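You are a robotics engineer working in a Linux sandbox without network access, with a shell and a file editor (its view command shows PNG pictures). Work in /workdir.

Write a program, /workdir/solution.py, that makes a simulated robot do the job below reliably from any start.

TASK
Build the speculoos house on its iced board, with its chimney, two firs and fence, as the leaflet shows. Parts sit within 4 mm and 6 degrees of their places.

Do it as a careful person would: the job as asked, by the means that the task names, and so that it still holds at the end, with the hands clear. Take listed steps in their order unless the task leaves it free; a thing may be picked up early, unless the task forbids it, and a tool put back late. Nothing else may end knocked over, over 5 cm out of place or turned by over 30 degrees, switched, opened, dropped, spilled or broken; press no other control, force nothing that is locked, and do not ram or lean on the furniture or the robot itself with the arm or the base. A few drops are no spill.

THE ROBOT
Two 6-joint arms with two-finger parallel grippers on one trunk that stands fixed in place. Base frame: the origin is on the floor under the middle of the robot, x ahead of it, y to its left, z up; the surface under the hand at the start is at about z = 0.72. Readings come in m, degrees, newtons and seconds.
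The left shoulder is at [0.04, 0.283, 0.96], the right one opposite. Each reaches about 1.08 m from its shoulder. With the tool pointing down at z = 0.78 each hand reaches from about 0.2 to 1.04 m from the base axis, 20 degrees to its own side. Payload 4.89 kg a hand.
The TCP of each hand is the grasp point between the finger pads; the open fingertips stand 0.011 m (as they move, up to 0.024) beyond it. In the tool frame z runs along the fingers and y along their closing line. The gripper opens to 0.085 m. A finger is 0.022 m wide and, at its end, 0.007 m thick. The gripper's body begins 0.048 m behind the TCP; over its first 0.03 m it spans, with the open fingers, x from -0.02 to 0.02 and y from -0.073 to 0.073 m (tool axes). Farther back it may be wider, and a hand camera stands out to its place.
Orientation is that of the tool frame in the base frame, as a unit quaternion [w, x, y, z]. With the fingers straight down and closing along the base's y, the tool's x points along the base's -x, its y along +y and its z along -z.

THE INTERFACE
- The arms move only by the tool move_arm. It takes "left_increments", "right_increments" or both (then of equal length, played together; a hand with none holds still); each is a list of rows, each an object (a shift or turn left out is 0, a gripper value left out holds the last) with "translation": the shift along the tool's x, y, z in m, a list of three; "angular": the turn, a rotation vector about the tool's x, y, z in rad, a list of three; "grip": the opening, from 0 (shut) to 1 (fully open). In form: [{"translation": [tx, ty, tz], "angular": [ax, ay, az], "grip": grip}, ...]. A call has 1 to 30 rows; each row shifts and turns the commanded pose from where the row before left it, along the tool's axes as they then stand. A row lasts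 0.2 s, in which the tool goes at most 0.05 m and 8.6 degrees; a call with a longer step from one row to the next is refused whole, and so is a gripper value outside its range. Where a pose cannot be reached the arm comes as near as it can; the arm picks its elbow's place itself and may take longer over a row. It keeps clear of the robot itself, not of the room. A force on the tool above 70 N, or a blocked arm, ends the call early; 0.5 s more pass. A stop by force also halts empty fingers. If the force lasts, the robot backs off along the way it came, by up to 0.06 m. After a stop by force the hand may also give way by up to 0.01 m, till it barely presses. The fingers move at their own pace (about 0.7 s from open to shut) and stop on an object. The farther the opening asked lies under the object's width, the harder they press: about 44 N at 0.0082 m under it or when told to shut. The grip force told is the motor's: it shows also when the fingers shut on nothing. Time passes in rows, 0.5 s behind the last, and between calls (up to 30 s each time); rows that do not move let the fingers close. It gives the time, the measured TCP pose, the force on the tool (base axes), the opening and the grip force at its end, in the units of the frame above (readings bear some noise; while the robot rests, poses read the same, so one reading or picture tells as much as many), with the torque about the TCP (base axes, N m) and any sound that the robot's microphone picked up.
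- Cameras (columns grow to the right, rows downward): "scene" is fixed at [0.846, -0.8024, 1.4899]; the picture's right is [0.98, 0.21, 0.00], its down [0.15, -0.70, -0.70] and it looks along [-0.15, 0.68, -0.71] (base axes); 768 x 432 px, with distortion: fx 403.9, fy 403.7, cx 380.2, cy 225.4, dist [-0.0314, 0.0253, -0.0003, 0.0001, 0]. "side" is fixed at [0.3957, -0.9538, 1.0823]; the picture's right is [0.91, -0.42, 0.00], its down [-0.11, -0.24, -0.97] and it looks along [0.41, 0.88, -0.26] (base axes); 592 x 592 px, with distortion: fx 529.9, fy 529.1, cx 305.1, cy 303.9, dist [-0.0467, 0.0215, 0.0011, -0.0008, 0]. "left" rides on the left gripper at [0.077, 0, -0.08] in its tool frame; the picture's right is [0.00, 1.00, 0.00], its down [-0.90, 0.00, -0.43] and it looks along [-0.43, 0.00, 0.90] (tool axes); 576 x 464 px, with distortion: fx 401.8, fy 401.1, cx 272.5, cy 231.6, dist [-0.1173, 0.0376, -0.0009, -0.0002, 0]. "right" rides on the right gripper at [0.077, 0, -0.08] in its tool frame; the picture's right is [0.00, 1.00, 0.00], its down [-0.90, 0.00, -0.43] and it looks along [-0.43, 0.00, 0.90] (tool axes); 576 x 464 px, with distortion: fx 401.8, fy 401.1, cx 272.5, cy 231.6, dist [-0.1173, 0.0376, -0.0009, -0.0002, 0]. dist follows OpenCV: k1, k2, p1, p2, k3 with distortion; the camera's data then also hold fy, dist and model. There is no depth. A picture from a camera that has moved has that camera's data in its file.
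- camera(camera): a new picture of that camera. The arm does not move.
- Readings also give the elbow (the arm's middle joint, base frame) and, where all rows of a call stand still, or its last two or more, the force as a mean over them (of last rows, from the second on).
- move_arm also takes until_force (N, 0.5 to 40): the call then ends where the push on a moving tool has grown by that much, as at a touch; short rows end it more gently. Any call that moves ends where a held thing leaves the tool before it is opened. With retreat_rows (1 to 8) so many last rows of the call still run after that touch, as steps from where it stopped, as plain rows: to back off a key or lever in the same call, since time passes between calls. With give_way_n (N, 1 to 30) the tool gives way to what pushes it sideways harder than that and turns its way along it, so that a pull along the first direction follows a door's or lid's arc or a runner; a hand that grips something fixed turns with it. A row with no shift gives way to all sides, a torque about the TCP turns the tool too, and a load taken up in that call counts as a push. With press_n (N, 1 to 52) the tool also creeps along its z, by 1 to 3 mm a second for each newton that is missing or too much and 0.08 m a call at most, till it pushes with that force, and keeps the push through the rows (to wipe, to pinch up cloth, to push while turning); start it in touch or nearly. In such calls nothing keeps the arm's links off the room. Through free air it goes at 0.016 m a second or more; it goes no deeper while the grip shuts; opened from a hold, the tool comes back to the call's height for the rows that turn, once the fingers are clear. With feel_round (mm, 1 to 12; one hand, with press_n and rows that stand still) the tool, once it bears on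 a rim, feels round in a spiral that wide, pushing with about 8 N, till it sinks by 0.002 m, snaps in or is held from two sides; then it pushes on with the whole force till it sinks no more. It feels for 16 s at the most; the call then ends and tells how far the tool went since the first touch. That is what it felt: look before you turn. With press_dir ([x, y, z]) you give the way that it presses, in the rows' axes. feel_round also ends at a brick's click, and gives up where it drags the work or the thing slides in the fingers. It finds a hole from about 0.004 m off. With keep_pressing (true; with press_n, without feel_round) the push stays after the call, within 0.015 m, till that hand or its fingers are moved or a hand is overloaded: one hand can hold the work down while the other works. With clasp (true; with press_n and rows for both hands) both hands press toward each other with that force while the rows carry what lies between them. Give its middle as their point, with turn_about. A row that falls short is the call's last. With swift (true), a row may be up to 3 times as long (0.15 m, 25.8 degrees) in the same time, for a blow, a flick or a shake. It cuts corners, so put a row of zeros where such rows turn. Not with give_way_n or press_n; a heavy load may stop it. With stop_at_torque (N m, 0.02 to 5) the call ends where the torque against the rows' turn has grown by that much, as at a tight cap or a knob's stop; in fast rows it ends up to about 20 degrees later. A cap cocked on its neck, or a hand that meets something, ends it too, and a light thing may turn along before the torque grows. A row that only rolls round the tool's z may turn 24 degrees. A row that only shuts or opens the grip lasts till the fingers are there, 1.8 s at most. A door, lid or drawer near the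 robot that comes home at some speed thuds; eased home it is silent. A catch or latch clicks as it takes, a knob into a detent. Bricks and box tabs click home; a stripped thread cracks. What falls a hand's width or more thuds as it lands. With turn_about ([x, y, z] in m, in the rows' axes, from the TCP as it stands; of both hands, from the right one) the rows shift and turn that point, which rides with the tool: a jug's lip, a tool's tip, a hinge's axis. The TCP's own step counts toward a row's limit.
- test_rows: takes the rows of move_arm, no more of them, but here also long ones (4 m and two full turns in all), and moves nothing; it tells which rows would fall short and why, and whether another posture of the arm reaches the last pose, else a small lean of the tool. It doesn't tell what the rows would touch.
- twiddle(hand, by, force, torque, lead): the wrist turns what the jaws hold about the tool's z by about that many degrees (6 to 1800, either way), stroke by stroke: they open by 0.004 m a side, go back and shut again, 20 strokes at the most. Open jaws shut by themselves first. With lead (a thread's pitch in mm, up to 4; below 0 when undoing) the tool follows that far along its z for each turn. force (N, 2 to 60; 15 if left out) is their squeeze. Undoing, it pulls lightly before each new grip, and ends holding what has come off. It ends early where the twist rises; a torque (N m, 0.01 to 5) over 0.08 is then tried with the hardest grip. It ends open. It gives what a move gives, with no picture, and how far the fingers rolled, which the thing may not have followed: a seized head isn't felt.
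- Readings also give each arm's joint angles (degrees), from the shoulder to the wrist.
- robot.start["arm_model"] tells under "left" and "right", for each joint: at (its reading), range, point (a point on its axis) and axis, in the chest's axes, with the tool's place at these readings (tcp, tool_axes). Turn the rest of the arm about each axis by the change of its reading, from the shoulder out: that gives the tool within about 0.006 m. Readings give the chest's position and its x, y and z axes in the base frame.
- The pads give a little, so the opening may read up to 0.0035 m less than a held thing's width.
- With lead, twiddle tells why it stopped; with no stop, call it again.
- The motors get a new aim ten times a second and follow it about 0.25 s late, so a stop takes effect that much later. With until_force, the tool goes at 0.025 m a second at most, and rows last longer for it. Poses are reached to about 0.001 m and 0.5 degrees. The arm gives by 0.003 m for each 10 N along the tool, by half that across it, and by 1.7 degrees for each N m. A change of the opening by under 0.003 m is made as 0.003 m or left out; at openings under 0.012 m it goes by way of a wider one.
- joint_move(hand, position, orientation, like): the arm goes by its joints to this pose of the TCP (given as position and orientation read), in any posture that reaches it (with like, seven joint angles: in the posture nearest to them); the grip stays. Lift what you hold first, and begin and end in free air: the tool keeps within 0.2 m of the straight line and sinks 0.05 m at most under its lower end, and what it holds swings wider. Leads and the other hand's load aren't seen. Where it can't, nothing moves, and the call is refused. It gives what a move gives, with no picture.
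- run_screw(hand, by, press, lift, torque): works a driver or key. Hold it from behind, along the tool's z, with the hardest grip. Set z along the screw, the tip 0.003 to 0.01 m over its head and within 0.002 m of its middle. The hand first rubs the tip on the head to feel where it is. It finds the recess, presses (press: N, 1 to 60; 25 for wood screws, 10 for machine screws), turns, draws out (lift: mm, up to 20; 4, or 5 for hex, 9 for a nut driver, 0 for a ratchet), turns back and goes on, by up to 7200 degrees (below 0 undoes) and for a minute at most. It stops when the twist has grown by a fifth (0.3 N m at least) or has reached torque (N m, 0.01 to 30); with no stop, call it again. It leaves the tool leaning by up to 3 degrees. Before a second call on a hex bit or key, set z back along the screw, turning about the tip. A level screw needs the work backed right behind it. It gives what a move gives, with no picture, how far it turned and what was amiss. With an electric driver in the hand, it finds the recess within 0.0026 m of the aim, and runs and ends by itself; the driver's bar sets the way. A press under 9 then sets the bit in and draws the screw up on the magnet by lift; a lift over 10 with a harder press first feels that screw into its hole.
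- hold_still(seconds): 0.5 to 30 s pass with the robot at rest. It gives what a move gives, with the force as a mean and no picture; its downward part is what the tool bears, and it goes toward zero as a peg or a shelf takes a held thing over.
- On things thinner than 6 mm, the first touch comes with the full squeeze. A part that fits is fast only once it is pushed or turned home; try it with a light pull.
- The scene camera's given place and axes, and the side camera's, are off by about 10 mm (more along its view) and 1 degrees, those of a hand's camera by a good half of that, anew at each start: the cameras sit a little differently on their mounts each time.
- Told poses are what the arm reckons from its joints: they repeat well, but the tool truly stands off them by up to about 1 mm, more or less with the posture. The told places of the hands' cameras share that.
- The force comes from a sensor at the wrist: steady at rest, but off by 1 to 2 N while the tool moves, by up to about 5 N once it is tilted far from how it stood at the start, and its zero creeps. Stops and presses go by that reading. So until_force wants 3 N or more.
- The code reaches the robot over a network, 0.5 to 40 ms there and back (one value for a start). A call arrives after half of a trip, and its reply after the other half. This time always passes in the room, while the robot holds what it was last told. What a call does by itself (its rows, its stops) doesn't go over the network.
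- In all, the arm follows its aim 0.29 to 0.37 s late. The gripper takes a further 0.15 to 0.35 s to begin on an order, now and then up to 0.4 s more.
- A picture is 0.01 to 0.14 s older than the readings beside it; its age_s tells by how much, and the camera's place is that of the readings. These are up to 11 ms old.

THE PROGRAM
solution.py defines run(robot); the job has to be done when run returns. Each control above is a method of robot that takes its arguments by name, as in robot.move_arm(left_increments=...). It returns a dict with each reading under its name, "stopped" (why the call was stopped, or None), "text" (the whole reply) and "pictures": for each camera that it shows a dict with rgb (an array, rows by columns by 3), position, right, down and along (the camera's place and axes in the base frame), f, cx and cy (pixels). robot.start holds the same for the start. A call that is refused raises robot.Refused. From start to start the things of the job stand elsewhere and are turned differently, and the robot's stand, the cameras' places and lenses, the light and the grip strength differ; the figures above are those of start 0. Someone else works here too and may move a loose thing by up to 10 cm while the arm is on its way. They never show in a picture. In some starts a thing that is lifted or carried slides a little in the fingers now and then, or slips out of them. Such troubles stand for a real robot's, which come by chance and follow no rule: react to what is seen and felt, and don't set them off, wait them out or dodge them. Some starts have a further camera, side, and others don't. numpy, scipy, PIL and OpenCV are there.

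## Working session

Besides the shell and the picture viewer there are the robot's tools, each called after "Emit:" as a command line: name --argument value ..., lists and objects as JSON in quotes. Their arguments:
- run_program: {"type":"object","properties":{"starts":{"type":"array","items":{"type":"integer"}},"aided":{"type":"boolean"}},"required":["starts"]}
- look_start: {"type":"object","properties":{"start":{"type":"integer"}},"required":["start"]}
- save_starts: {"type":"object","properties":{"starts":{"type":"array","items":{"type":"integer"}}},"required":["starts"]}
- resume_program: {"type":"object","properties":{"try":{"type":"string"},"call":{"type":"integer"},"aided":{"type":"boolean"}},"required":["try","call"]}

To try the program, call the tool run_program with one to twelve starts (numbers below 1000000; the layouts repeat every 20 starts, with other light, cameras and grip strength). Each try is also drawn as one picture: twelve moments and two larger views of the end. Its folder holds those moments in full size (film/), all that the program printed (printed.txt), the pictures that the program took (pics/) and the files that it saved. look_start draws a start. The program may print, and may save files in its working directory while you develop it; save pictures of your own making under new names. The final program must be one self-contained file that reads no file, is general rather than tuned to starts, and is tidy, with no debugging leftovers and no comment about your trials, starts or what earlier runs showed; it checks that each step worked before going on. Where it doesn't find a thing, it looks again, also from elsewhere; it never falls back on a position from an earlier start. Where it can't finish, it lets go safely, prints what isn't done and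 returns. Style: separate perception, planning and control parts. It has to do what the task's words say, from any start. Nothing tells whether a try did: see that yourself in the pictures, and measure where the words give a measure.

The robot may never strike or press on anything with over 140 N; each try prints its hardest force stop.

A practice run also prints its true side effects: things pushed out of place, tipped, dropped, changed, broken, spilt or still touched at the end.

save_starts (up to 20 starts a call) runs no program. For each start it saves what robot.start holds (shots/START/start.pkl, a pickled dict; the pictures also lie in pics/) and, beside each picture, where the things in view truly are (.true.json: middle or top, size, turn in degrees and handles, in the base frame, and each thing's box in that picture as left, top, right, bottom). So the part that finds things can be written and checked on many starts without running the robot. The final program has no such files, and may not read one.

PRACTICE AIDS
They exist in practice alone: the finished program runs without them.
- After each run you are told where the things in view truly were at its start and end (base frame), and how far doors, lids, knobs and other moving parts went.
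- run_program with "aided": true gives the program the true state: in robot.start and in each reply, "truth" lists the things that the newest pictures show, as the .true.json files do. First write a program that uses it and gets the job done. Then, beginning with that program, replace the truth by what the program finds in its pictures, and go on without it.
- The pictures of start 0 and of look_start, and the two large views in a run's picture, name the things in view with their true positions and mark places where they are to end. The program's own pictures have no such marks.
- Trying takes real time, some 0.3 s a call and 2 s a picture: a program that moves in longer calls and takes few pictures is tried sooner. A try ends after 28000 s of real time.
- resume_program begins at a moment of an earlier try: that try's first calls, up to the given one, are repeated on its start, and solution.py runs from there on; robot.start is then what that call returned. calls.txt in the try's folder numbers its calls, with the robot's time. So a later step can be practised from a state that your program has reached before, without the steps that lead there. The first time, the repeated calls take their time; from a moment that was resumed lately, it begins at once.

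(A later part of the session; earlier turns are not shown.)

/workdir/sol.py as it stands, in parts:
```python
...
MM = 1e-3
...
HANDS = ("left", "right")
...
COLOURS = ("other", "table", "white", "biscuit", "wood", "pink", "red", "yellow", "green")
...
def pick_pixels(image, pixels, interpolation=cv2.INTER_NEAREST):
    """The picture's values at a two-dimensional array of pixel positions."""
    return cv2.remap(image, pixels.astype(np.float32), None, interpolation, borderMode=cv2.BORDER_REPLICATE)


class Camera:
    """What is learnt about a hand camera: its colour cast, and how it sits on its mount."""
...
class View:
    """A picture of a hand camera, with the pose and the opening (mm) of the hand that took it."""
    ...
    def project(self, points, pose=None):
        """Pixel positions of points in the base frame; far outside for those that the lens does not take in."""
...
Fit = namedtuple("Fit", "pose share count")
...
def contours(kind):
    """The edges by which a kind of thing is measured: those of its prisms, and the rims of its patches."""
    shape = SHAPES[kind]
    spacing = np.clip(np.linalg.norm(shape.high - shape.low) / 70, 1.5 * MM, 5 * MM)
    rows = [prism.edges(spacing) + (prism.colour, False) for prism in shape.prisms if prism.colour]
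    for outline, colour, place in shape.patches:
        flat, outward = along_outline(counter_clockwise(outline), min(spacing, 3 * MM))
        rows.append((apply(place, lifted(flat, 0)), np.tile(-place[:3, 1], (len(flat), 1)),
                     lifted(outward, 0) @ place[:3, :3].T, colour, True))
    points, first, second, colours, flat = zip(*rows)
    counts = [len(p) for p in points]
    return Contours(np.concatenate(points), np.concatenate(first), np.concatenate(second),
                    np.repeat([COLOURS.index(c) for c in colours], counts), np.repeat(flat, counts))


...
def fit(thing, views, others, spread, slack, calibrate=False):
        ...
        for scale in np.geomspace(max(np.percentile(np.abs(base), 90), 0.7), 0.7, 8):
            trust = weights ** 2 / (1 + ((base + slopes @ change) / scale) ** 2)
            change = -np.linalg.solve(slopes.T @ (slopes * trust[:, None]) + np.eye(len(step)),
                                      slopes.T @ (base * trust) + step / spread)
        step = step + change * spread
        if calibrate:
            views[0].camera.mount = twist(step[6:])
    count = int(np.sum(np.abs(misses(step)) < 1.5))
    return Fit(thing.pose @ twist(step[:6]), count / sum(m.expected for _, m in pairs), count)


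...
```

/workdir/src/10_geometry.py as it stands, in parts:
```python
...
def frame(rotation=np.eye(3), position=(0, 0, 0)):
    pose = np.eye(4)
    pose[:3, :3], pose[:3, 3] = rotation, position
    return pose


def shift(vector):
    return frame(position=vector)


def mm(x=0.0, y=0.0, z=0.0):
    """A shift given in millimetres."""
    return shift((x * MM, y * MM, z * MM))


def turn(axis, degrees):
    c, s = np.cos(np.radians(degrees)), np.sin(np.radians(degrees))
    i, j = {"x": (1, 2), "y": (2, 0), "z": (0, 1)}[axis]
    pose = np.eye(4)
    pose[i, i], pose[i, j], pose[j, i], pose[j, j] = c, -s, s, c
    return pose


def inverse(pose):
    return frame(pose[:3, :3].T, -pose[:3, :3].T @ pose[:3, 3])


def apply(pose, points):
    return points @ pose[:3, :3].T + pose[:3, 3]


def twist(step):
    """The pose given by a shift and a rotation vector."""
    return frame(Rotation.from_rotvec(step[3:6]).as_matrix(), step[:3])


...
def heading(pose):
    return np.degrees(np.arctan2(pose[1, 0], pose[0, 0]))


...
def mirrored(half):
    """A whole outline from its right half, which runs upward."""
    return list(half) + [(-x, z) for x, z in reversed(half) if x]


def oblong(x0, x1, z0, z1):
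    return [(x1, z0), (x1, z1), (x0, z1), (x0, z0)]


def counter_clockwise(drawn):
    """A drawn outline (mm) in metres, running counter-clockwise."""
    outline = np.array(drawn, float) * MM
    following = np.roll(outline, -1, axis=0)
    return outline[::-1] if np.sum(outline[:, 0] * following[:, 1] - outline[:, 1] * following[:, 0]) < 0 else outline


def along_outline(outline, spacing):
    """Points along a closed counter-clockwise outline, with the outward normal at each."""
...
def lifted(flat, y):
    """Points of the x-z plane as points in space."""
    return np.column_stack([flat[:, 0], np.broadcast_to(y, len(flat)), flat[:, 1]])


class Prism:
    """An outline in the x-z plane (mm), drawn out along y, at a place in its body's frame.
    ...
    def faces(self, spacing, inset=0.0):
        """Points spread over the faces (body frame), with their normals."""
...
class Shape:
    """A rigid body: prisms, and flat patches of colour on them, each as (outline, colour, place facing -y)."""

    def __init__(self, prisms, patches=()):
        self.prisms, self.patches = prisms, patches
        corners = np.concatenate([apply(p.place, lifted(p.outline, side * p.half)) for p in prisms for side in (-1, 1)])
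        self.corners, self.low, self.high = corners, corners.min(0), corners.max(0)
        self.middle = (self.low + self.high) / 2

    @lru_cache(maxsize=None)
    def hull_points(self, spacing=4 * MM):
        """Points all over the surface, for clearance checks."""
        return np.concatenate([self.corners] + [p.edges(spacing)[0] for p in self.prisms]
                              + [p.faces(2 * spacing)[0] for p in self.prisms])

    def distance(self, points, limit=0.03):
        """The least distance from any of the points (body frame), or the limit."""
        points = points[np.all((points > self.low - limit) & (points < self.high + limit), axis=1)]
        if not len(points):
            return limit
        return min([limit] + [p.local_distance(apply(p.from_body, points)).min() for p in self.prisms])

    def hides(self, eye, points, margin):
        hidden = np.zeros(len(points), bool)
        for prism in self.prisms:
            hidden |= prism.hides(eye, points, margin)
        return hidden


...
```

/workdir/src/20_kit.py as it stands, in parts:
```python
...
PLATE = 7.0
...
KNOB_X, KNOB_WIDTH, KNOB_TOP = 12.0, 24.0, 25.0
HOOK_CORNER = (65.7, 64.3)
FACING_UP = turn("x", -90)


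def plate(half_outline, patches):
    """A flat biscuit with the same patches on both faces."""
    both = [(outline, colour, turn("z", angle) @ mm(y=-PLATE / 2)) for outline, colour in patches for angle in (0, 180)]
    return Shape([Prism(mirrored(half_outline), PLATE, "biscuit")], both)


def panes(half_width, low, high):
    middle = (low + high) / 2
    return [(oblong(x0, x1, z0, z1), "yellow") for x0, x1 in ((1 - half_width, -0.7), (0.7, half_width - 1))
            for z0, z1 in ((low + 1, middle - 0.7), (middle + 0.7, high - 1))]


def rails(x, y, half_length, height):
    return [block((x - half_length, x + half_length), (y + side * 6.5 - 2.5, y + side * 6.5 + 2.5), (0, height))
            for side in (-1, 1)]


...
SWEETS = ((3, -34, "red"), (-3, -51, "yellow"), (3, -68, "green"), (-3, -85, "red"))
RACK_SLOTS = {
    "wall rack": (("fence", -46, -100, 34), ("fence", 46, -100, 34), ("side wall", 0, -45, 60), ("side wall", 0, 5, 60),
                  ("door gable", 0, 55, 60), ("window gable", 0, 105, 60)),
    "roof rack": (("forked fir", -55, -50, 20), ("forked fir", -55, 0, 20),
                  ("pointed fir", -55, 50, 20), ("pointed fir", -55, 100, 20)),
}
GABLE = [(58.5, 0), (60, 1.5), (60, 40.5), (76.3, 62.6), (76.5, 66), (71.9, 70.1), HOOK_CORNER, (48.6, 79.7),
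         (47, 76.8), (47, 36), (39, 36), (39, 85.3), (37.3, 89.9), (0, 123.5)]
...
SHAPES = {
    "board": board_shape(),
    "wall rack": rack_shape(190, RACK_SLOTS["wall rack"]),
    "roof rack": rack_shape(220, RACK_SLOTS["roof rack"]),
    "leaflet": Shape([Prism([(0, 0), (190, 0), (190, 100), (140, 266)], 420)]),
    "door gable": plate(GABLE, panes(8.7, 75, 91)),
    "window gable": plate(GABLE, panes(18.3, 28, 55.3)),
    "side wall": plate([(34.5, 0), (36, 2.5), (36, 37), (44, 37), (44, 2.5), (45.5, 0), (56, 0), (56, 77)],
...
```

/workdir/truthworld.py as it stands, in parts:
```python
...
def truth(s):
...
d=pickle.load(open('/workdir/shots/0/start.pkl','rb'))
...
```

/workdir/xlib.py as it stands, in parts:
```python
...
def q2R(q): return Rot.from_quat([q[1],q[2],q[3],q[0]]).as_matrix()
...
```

View /workdir/v/a.png

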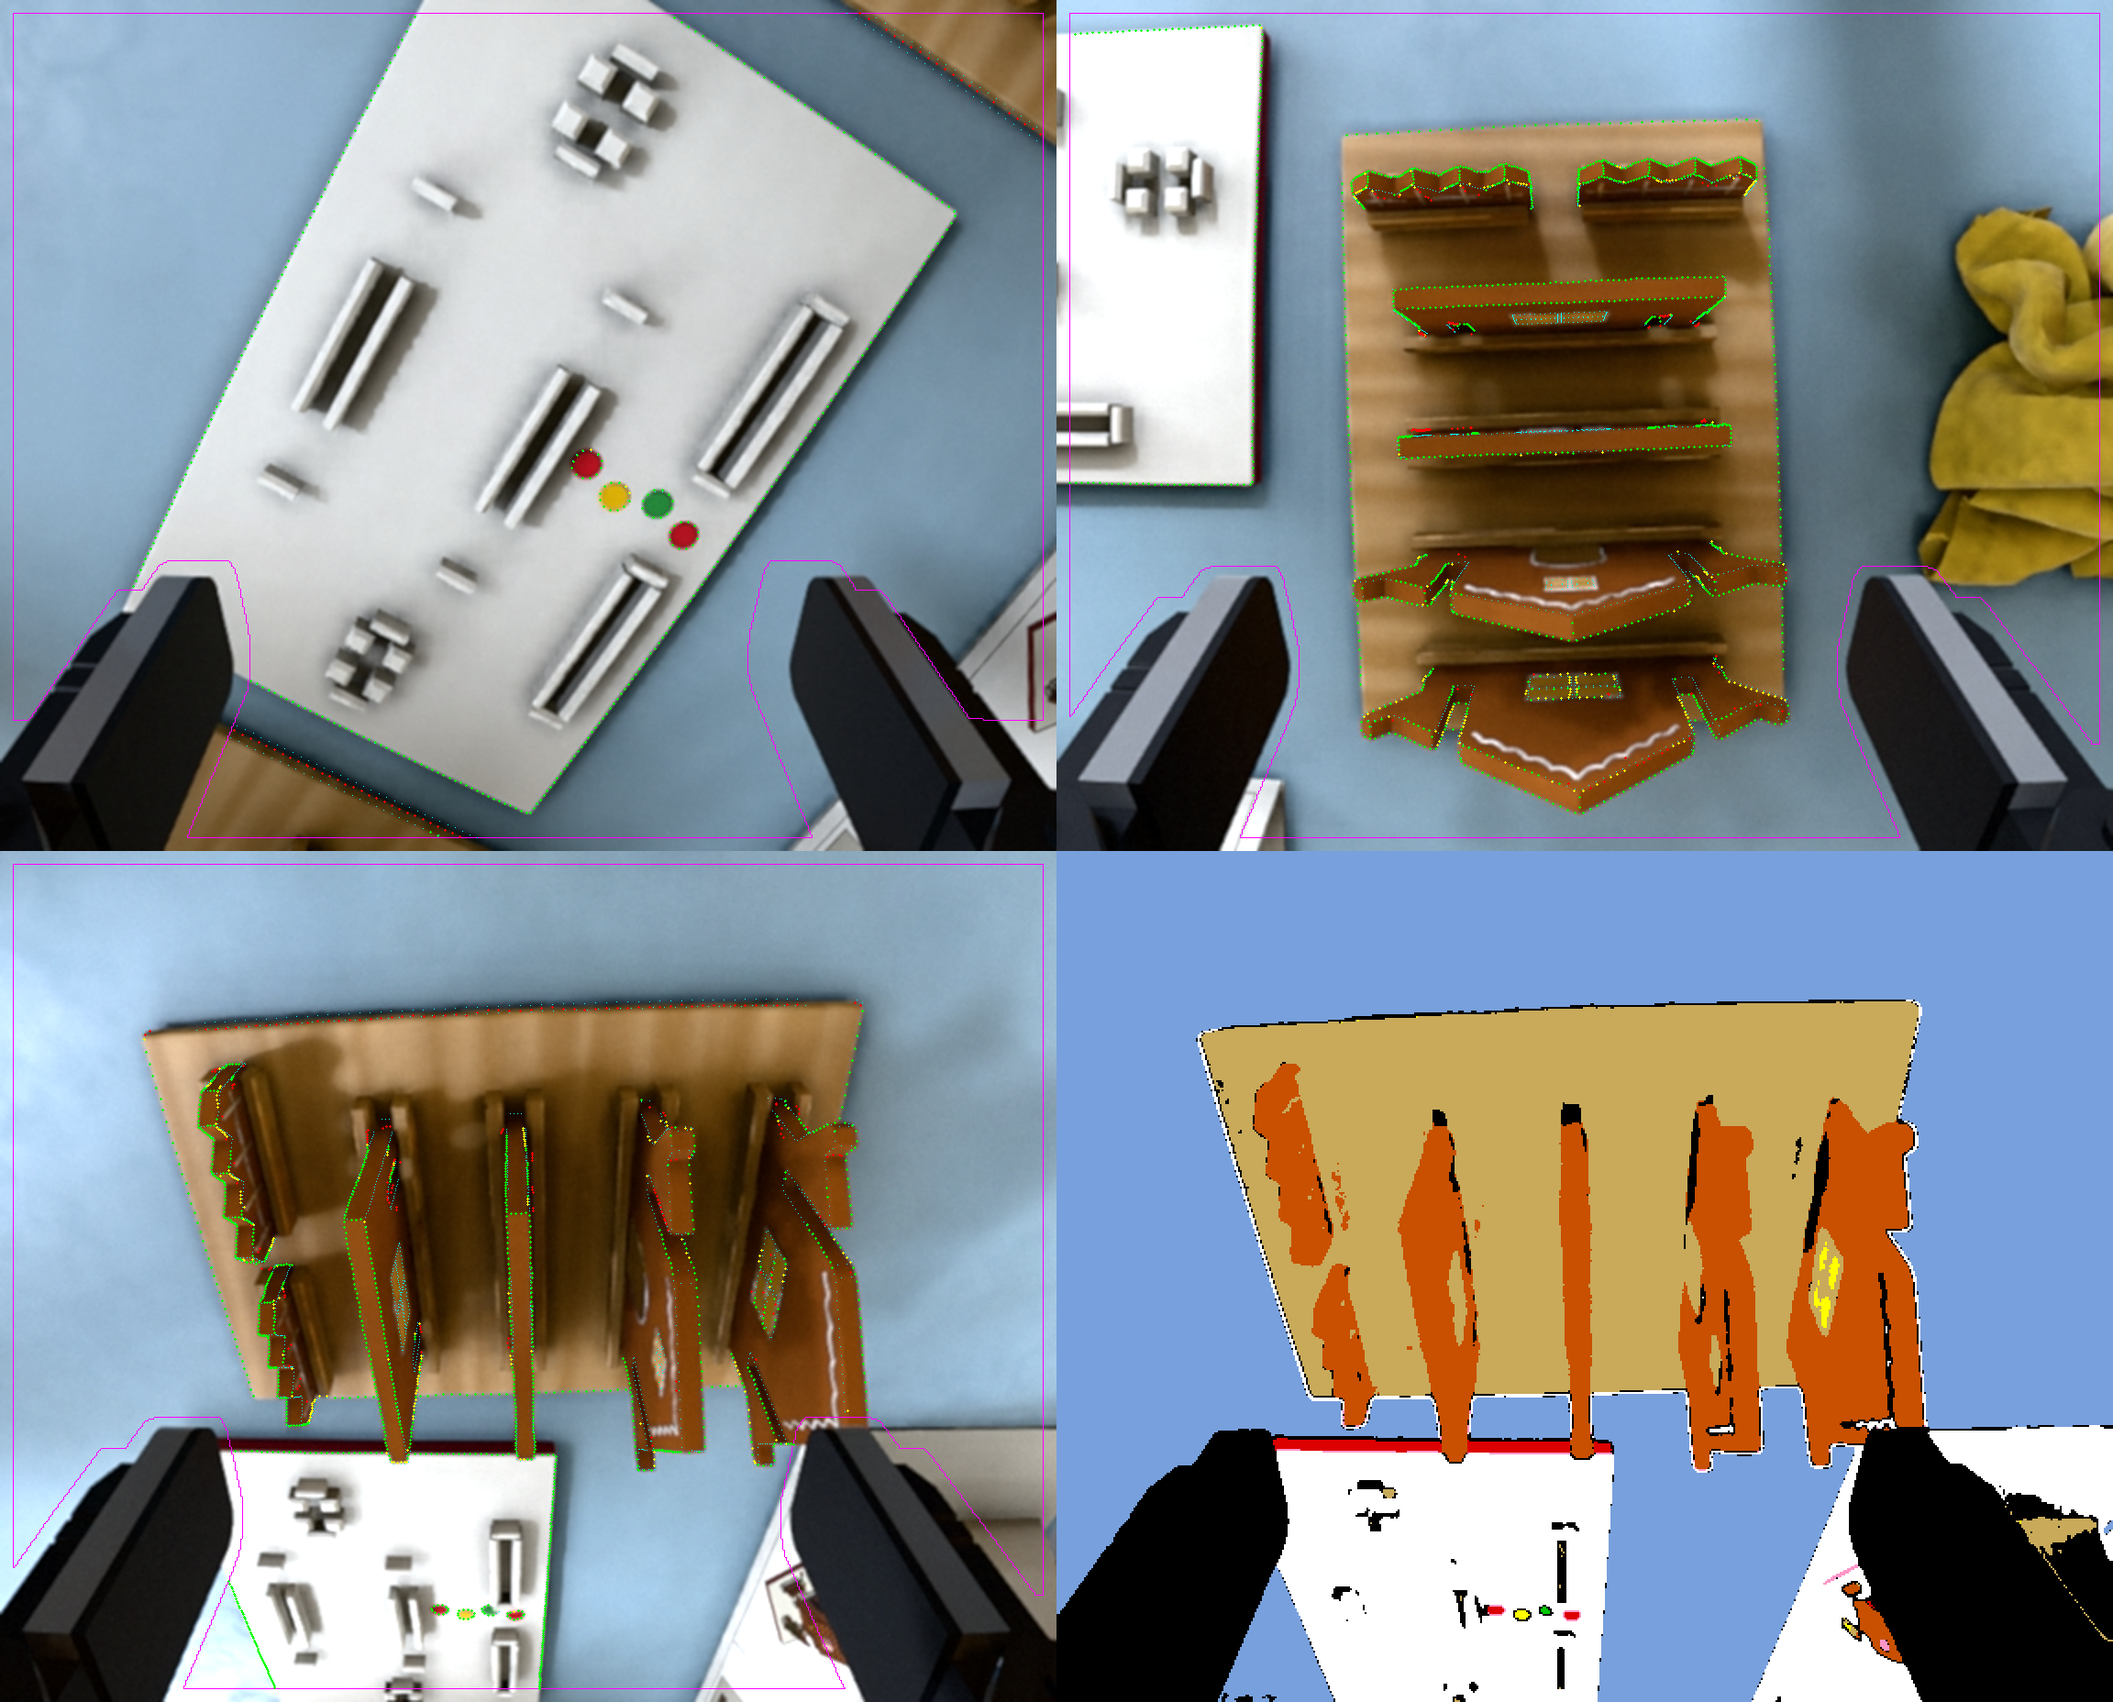

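```bash
cd /workdir
python3 - <<'E'
s=open('src/20_kit.py').read()
a=s.index('def plate('); b=s.index('def rails(')
s=s[:a]+'''def plate(half_outline, patches):
    """A flat biscuit with the same patches on both faces."""
    both = [(outline, colour, turn("z", angle) @ mm(y=-PLATE / 2)) for outline, colour in patches for angle in (0, 180)]
    return Shape([Prism(mirrored(half_outline), PLATE, "biscuit")], both)


def window(half_width, low, high):
    return oblong(-half_width, half_width, low, high), None


'''+s[b:]
s=s.replace('panes(8.7, 75, 91)','[window(8.7, 74.5, 91.5)]').replace('plate(GABLE, panes(18.3, 28, 55.3))','plate(GABLE, [window(16, 40, 70)])').replace('panes(18.3, 28, 55.3)','[window(18.3, 28, 55.3)]')
s=s.replace('''    "leaflet": Shape([Prism([(0, 0), (190, 0), (190, 100), (140, 266)], 420)]),''','''    "leaflet": Shape([Prism([(0, 0), (190, 0), (190, 100), (140, 266)], 420)],
                     [(oblong(-210, 210, 1, 298), "white", LEAFLET_FACE)]),''')
s=s.replace('FACING_UP = turn("x", -90)\n','FACING_UP = turn("x", -90)\nLEAFLET_FACE = turn("y", 27.8) @ turn("z", -90)\n')
open('src/20_kit.py','w').write(s)
s=open('src/10_geometry.py').read()
s=s.replace('''    """A rigid body: prisms, and flat patches of colour on them, each as (outline, colour, place facing -y)."""
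''','''    """A rigid body: prisms, and flat patches on them.

    A patch is an outline, a colour and a place at which it faces -y. One without colour is a gap in the biscuit's brown.
    """
''')
open('src/10_geometry.py','w').write(s)
s=open('src/35_fit.py').read()
s=s.replace('''lifted(outward, 0) @ place[:3, :3].T, colour, True))''','''lifted(outward if colour else -outward, 0) @ place[:3, :3].T, colour or "biscuit", True))''')
s=s.replace("return Fit(thing.pose @ twist(step[:6]), count / sum(m.expected for _, m in pairs), count)","return Fit(thing.pose @ twist(step[:6]), count / float(sum(m.expected for _, m in pairs)), count)")
open('src/35_fit.py','w').write(s)
E
cat > src/40_search.py <<'E'


def silhouette(outline, height, colours, inset, around=None):
    """Template groups for a flat outline (mm) at a height: its colours just within it, and not just outside it."""
    outline = counter_clockwise(outline)
    girth = np.linalg.norm(outline - np.roll(outline, 1, axis=0), axis=1).sum()
    rim, outward = along_outline(outline, girth / 40)
    return [(rim - outward * inset * MM, height, colours, 1.0),
            (rim + outward * inset * MM, height, around or colours, -1.0)]


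@lru_cache(maxsize=None)
def template(kind):
    """How a thing looks from above: groups of (points, height in mm, colours, weight). Below 0, the colours are barred."""
    shape = SHAPES[kind]
    footprint = oblong(*(shape.low[0] / MM, shape.high[0] / MM, shape.low[1] / MM, shape.high[1] / MM))
    if kind == "board":
        sweets = [(np.array([(x, y)]) * MM, 0, (colour,), 0.12) for x, y, colour in SWEETS]
        return silhouette(footprint, 0, ("white",), 7) + sweets
    if kind in RACK_SLOTS:
        tops = [(np.array([(x + dx, y) for dx in (-6, 6)]) * MM, SHAPES[part].high[2] / MM - 12, ("biscuit", "green"), 0.15)
                for part, x, y, _ in RACK_SLOTS[kind]]
        return silhouette(footprint, 0, ("wood", "biscuit"), 7, ("wood",)) + tops
    if kind == "roof":
        knob = silhouette(oblong(KNOB_X - 12, KNOB_X + 12, -12, 12), KNOB_TOP, ("pink",), 5)
        return silhouette(footprint, PLATE, ("biscuit",), 5) + [(points[::3], *rest) for points, *rest in knob]
    if kind == "chimney":
        return silhouette(footprint, 44, ("white",), 4) + [(np.zeros((1, 2)), 20, ("biscuit", "white"), 0.3)]
    if kind == "leaflet":
        def row(up, across):
            points = apply(LEAFLET_FACE, np.array([(x, 0, up) for x in across]) * MM)
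            return points[:, :2], points[0, 2] / MM, ("white",)
        groups = [row(-10, range(-200, 201, 25)) + (-1.0,)]
        for up in (10, 60, 110):
            groups += [row(up, range(-200, 201, 25)) + (0.5,), row(up, (-222, 222)) + (-0.3,)]
        return groups
    return silhouette(shape.prisms[0].outline / MM, PLATE, ("biscuit", "green"), 2.5)


class Plan:
    """A grid over a stretch of the table, on which the views are read at any height."""

    def __init__(self, views, low, high, cell):
        self.views, self.low, self.cell = views, np.array(low), cell
        self.grid = np.stack(np.meshgrid(*(np.arange(a, b, cell) for a, b in zip(low, high))), axis=-1)

    def evidence(self, height, colours):
        """From 1, where all views show one of the colours at that height, to -1, where none does; 0 where unseen."""
        points = np.dstack([self.grid, np.full(self.grid.shape[:2], height)])
        total, seen = np.zeros((2,) + self.grid.shape[:2], np.float32)
        for view in self.views:
            pixels = view.project(points)
            free = pick_pixels(view.free, pixels)
            total += free * (2.0 * np.isin(pick_pixels(view.labels, pixels), [COLOURS.index(c) for c in colours]) - 1)
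            seen += free
        return total / np.maximum(seen, 1)


def search(kind, views, low, high, height, yaws=None, count=3):
    """The most likely poses of a thing at a height between two corners, as (score, pose). A plate is sought lying flat."""
    groups = template(kind)
    radius = max(np.linalg.norm(points, axis=1).max() for points, *_ in groups)
    cell = float(np.clip(radius / 25, 2 * MM, 5 * MM))
    margin = int(radius / cell) + 2
    plan = Plan(views, np.array(low) - margin * cell, np.array(high) + margin * cell, cell)
    layers = [plan.evidence(height + z * MM, colours) * (weight / len(points)) for points, z, colours, weight in groups]
    rows, columns = np.array(plan.grid.shape[:2]) - 2 * margin
    best, best_yaw = np.full((2, rows, columns), -np.inf, np.float32)
    for yaw in np.arange(0, 360, np.clip(np.degrees(2 * cell / radius), 4, 10)) if yaws is None else yaws:
        score = np.zeros((rows, columns), np.float32)
        for layer, (points, *_) in zip(layers, groups):
            for x, y in np.round(points @ turn("z", yaw)[:2, :2].T / cell).astype(int) + margin:
                score += layer[y:y + rows, x:x + columns]
        best_yaw[score > best] = yaw
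        best = np.maximum(best, score)
    found = []
    for _ in range(count):
        y, x = np.unravel_index(np.argmax(best), best.shape)
        pose = shift((*plan.grid[y + margin, x + margin], height)) @ turn("z", best_yaw[y, x])
        found.append((best[y, x] / sum(abs(weight) for *_, weight in groups), pose))
        cv2.circle(best, (int(x), int(y)), int(0.6 * radius / cell), -9.0, -1)
    return found
E
cat > t4.py <<'E'
from dbg import *
import time,sys
for s in map(int,sys.argv[1:]):
    W=truth(s); d=pickle.load(open(f'shots/{s}/start.pkl','rb'))
    V=[View(d['pictures'][h],Camera(),frame(q2R(d[h+'_orientation']),d[h+'_position']),85) for h in HANDS]
    o=[]
    for kind,z,n in(('board',.732,1),('wall rack',.729,1),('roof rack',.729,1),('roof',.7245,2),('chimney',.7245,1),('leaflet',.72,1)):
        t=time.time(); r=search(kind,V,(.38,-.62),(1.1,.5),z,range(-20,21,4) if kind=='leaflet' else None,n+1); t=time.time()-t
        for sc,p in r[:n]:
            c=[w for w in W if w.kind==kind]
            if c:
                w=min(c,key=lambda w:np.linalg.norm(w.pose[:2,3]-p[:2,3])); o.append('%s %.2f/%.2f e%.0f,%.0f'%(kind,sc,r[n][0],np.linalg.norm(w.pose[:2,3]-p[:2,3])*1e3,heading(inverse(w.pose)@p)))
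            else: o.append('leaf %.2f/%.2f %s %.0f'%(sc,r[n][0],p[:2,3].round(3),heading(p)))
    print(s,' | '.join(o))
E
sh build.sh sol.py; time (python3 t4.py 0 1 2 3 4 5 6 7 8 9 >f1.txt & python3 t4.py 10 11 12 13 14 15 16 17 18 19 > f2.txt; wait); cat f1.txt f2.txt
```

```text
0 board 0.90/0.18 e1,-2 | wall rack 0.83/0.59 e1,-4 | roof rack 0.92/0.66 e5,2 | roof 0.94/0.28 e4,4 | roof 0.88/0.28 e3,0 | chimney 0.93/0.66 e4,-174 | leaf 0.81/0.47 [ 0.59 -0.07] 0
1 board 0.67/0.33 e8,177 | wall rack 0.84/0.69 e13,-0 | roof rack 0.75/0.65 e6,-2 | roof 0.99/0.27 e6,0 | roof 0.53/0.27 e4,0 | chimney 1.00/0.66 e5,2 | leaf 0.81/0.67 [0.64  0.015] -4
2 board 0.49/0.32 e9,-0 | wall rack 0.74/0.44 e4,177 | roof rack 0.84/0.56 e7,-2 | roof 0.84/0.35 e6,0 | roof 0.78/0.35 e7,-0 | chimney 1.00/0.76 e9,-177 | leaf 0.52/0.46 [0.605 0.015] -4
3 board 0.72/0.25 e6,2 | wall rack 0.96/0.52 e3,-178 | roof rack 0.87/0.68 e9,-2 | roof 0.84/0.28 e9,3 | roof 0.36/0.28 e646,43 | chimney 0.72/0.70 e331,163 | leaf 0.65/0.51 [0.825 0.135] 0
4 board 0.76/0.39 e10,2 | wall rack 0.93/0.59 e2,-3 | roof rack 0.84/0.75 e13,2 | roof 0.79/0.29 e11,1 | roof 0.78/0.29 e14,1 | chimney 0.67/0.67 e279,-55 | leaf 0.65/0.58 [ 0.845 -0.145] 0
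5 board 0.77/0.26 e3,0 | wall rack 0.95/0.55 e9,2 | roof rack 0.75/0.73 e4,-1 | roof 0.91/0.30 e0,-2 | roof 0.33/0.30 e3,-0 | chimney 0.96/0.67 e6,176 | leaf 0.58/0.46 [ 0.82  -0.135] 4
6 board 0.76/0.32 e8,1 | wall rack 0.90/0.59 e4,-2 | roof rack 0.73/0.69 e11,-1 | roof 0.87/0.26 e0,3 | roof 0.83/0.26 e1,2 | chimney 0.96/0.65 e5,172 | leaf 0.85/0.56 [ 0.62 -0.05] 4
7 board 0.93/0.24 e2,-1 | wall rack 0.95/0.59 e6,-2 | roof rack 0.80/0.75 e6,1 | roof 0.82/0.27 e6,-1 | roof 0.72/0.27 e4,-1 | chimney 1.00/0.65 e4,-7 | leaf 0.81/0.51 [0.655 0.055] 8
8 board 0.81/0.23 e6,2 | wall rack 1.00/0.59 e4,-1 | roof rack 0.79/0.69 e3,-0 | roof 0.91/0.30 e5,-3 | roof 0.76/0.30 e4,-1 | chimney 1.00/0.70 e5,-2 | leaf 0.70/0.47 [ 0.575 -0.1  ] 4
9 board 0.79/0.25 e6,-0 | wall rack 0.97/0.59 e4,2 | roof rack 0.69/0.68 e5,-2 | roof 0.89/0.27 e12,1 | roof 0.86/0.27 e10,0 | chimney 0.98/0.74 e9,176 | leaf 0.82/0.48 [ 0.69  -0.005] 4
10 board 0.68/0.37 e7,-1 | wall rack 0.90/0.54 e10,-1 | roof rack 0.81/0.63 e2,2 | roof 0.90/0.30 e1,-1 | roof 0.81/0.30 e5,1 | chimney 1.00/0.62 e3,-176 | leaf 0.79/0.69 [0.525 0.02 ] -4
11 board 0.54/0.24 e17,-1 | wall rack 0.88/0.58 e7,1 | roof rack 0.83/0.65 e12,-2 | roof 0.91/0.26 e4,-2 | roof 0.89/0.26 e6,5 | chimney 1.00/0.65 e7,1 | leaf 0.75/0.46 [ 0.67 -0.12] -16
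12 board 0.77/0.37 e8,-0 | wall rack 0.85/0.53 e1,2 | roof rack 0.75/0.68 e5,-2 | roof 0.87/0.34 e5,0 | roof 0.84/0.34 e6,0 | chimney 0.98/0.72 e2,-1 | leaf 0.66/0.57 [ 0.65 -0.07] -4
13 board 0.70/0.27 e8,-2 | wall rack 0.91/0.54 e5,2 | roof rack 0.64/0.63 e579,-10 | roof 0.84/0.25 e3,1 | roof 0.26/0.25 e94,-86 | chimney 0.72/0.67 e171,16 | leaf 0.65/0.59 [0.845 0.005] 0
14 board 0.82/0.31 e4,2 | wall rack 0.84/0.49 e6,-1 | roof rack 0.77/0.66 e4,-2 | roof 0.85/0.30 e8,-2 | roof 0.81/0.30 e5,0 | chimney 1.00/0.70 e3,-176 | leaf 0.82/0.51 [ 0.83  -0.145] 0
15 board 0.79/0.28 e5,-1 | wall rack 0.86/0.57 e1,-1 | roof rack 0.88/0.71 e5,2 | roof 0.95/0.27 e3,2 | roof 0.78/0.27 e7,0 | chimney 1.00/0.72 e4,173 | leaf 0.58/0.48 [ 0.475 -0.025] -12
16 board 0.72/0.28 e6,-1 | wall rack 0.84/0.52 e6,-178 | roof rack 0.71/0.69 e12,-0 | roof 0.93/0.30 e7,-0 | roof 0.69/0.30 e14,-2 | chimney 1.00/0.68 e8,178 | leaf 0.63/0.58 [0.99 0.04] -4
17 board 0.83/0.28 e5,-1 | wall rack 0.93/0.57 e5,2 | roof rack 0.94/0.71 e9,-2 | roof 0.90/0.41 e6,0 | roof 0.70/0.41 e3,-4 | chimney 1.00/0.68 e5,-3 | leaf 0.79/0.49 [ 0.75  -0.085] 4
18 board 0.39/0.27 e13,-1 | wall rack 0.70/0.53 e9,180 | roof rack 0.76/0.52 e12,-2 | roof 0.90/0.30 e12,-4 | roof 0.83/0.30 e9,-4 | chimney 0.71/0.65 e586,-110 | leaf 0.60/0.49 [0.84 0.09] -4
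19 board 0.67/0.31 e1,-2 | wall rack 0.71/0.48 e14,-178 | roof rack 0.71/0.58 e6,1 | roof 0.92/0.32 e12,-1 | roof 0.70/0.32 e11,-0 | chimney 1.00/0.73 e7,179 | leaf 0.77/0.61 [0.605 0.01 ] 0
real	0m10.140s
user	0m19.005s
sys	0m0.656s
```

```bash
cd /workdir
cat body.py; for s in 21 22 44 66; do echo == $s; cut -c1-260 runs/007_start$s/printed.txt | head -24; done
```

```text
def run(robot):
    x=X(robot); TR=robot.start['truth']
    def find(n): return sorted([t for t in TR if t['name']==n],key=lambda t:t['centre'][0])
    def heard(): return [l for l in x.last['text'].split('\n') if 'heard' in l]
    def grip(h,ws):
        x.last=robot.move_arm(**{h+'_increments':[{'grip':w/85} for w in ws]}); hd=heard()
        return '(%.1f,%.0f)%s'%(x.last[h+'_gripper_width']*1e3,x.last[h+'_gripper_force'],hd or '')
    def goto(h,t,z,op=16):
        R=rz(t['yaw'] if h=='left' else t['yaw']+180)@DOWN; c=np.array(t['centre'])
        p=x.pose(h)[0]; x.move(h,[p[0],p[1],0.95]); x.move(h,[c[0],c[1],0.95],R,grip=op/85); x.move(h,[c[0],c[1],z+0.035],R);x.move(h,[c[0],c[1],z+0.035],R); x.move(h,[c[0],c[1],z],R,step=0.01,until_force=5)
    for h,n,z in (('left','door gable',0.841),('left','biscuit side wall',0.799),('right','forked fir half',0.797),('right','pointed fir half',0.809)):
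        goto(h,find(n)[0],z); o=n[:12]
        for a,b in ((8.5,4.5),(8.5,4.5),(8.5,4),(8.5,4),(8.5,0)):
            grip(h,[a]); o+=' '+grip(h,[b]); grip(h,[16])
        print(o)
== 21
door gable (6.5,29) (6.5,6) (6.0,32) (6.0,6) (6.0,34)
biscuit side (6.7,7) (6.7,9) (6.7,29) (6.5,32) (6.5,34)
forked fir h (6.7,9) (6.5,30) (6.7,10) (6.7,10) (6.5,34)
pointed fir  (6.7,9) (6.7,30) (6.5,31) (6.5,32) (6.5,35)
== 22
door gable (6.7,11) (6.7,10) (6.7,12) (6.7,10) (5.1,39)
biscuit side (6.7,10) (5.1,34) (5.1,8) (5.1,7) (4.5,38)
forked fir h (6.7,8) (6.7,8) (6.7,12) (6.7,9) (5.1,40)
pointed fir  (6.7,12) (6.7,8) (6.7,13) (6.1,35) (5.1,40)
== 44
door gable (6.8,7) (6.8,6) (6.8,26) (6.8,8) (6.8,30)
biscuit side (6.8,6) (6.8,6) (6.8,26) (6.8,27) (6.5,29)
forked fir h (6.8,8) (6.8,6) (6.8,26) (6.8,8) (6.5,29)
pointed fir  (6.8,8) (6.8,8) (6.8,10) (6.8,11) (6.5,30)
== 66
door gable (5.5,37) (5.1,8) (5.1,7) (5.1,6) (4.7,42)
biscuit side (6.8,9) (5.5,36) (5.5,8) (5.5,7) (5.1,42)
forked fir h (6.8,12) (6.8,11) (5.5,39) (5.1,7) (4.4,42)
pointed fir  (6.8,12) (6.8,9) (6.8,14) (6.1,37) (4.7,43)
```

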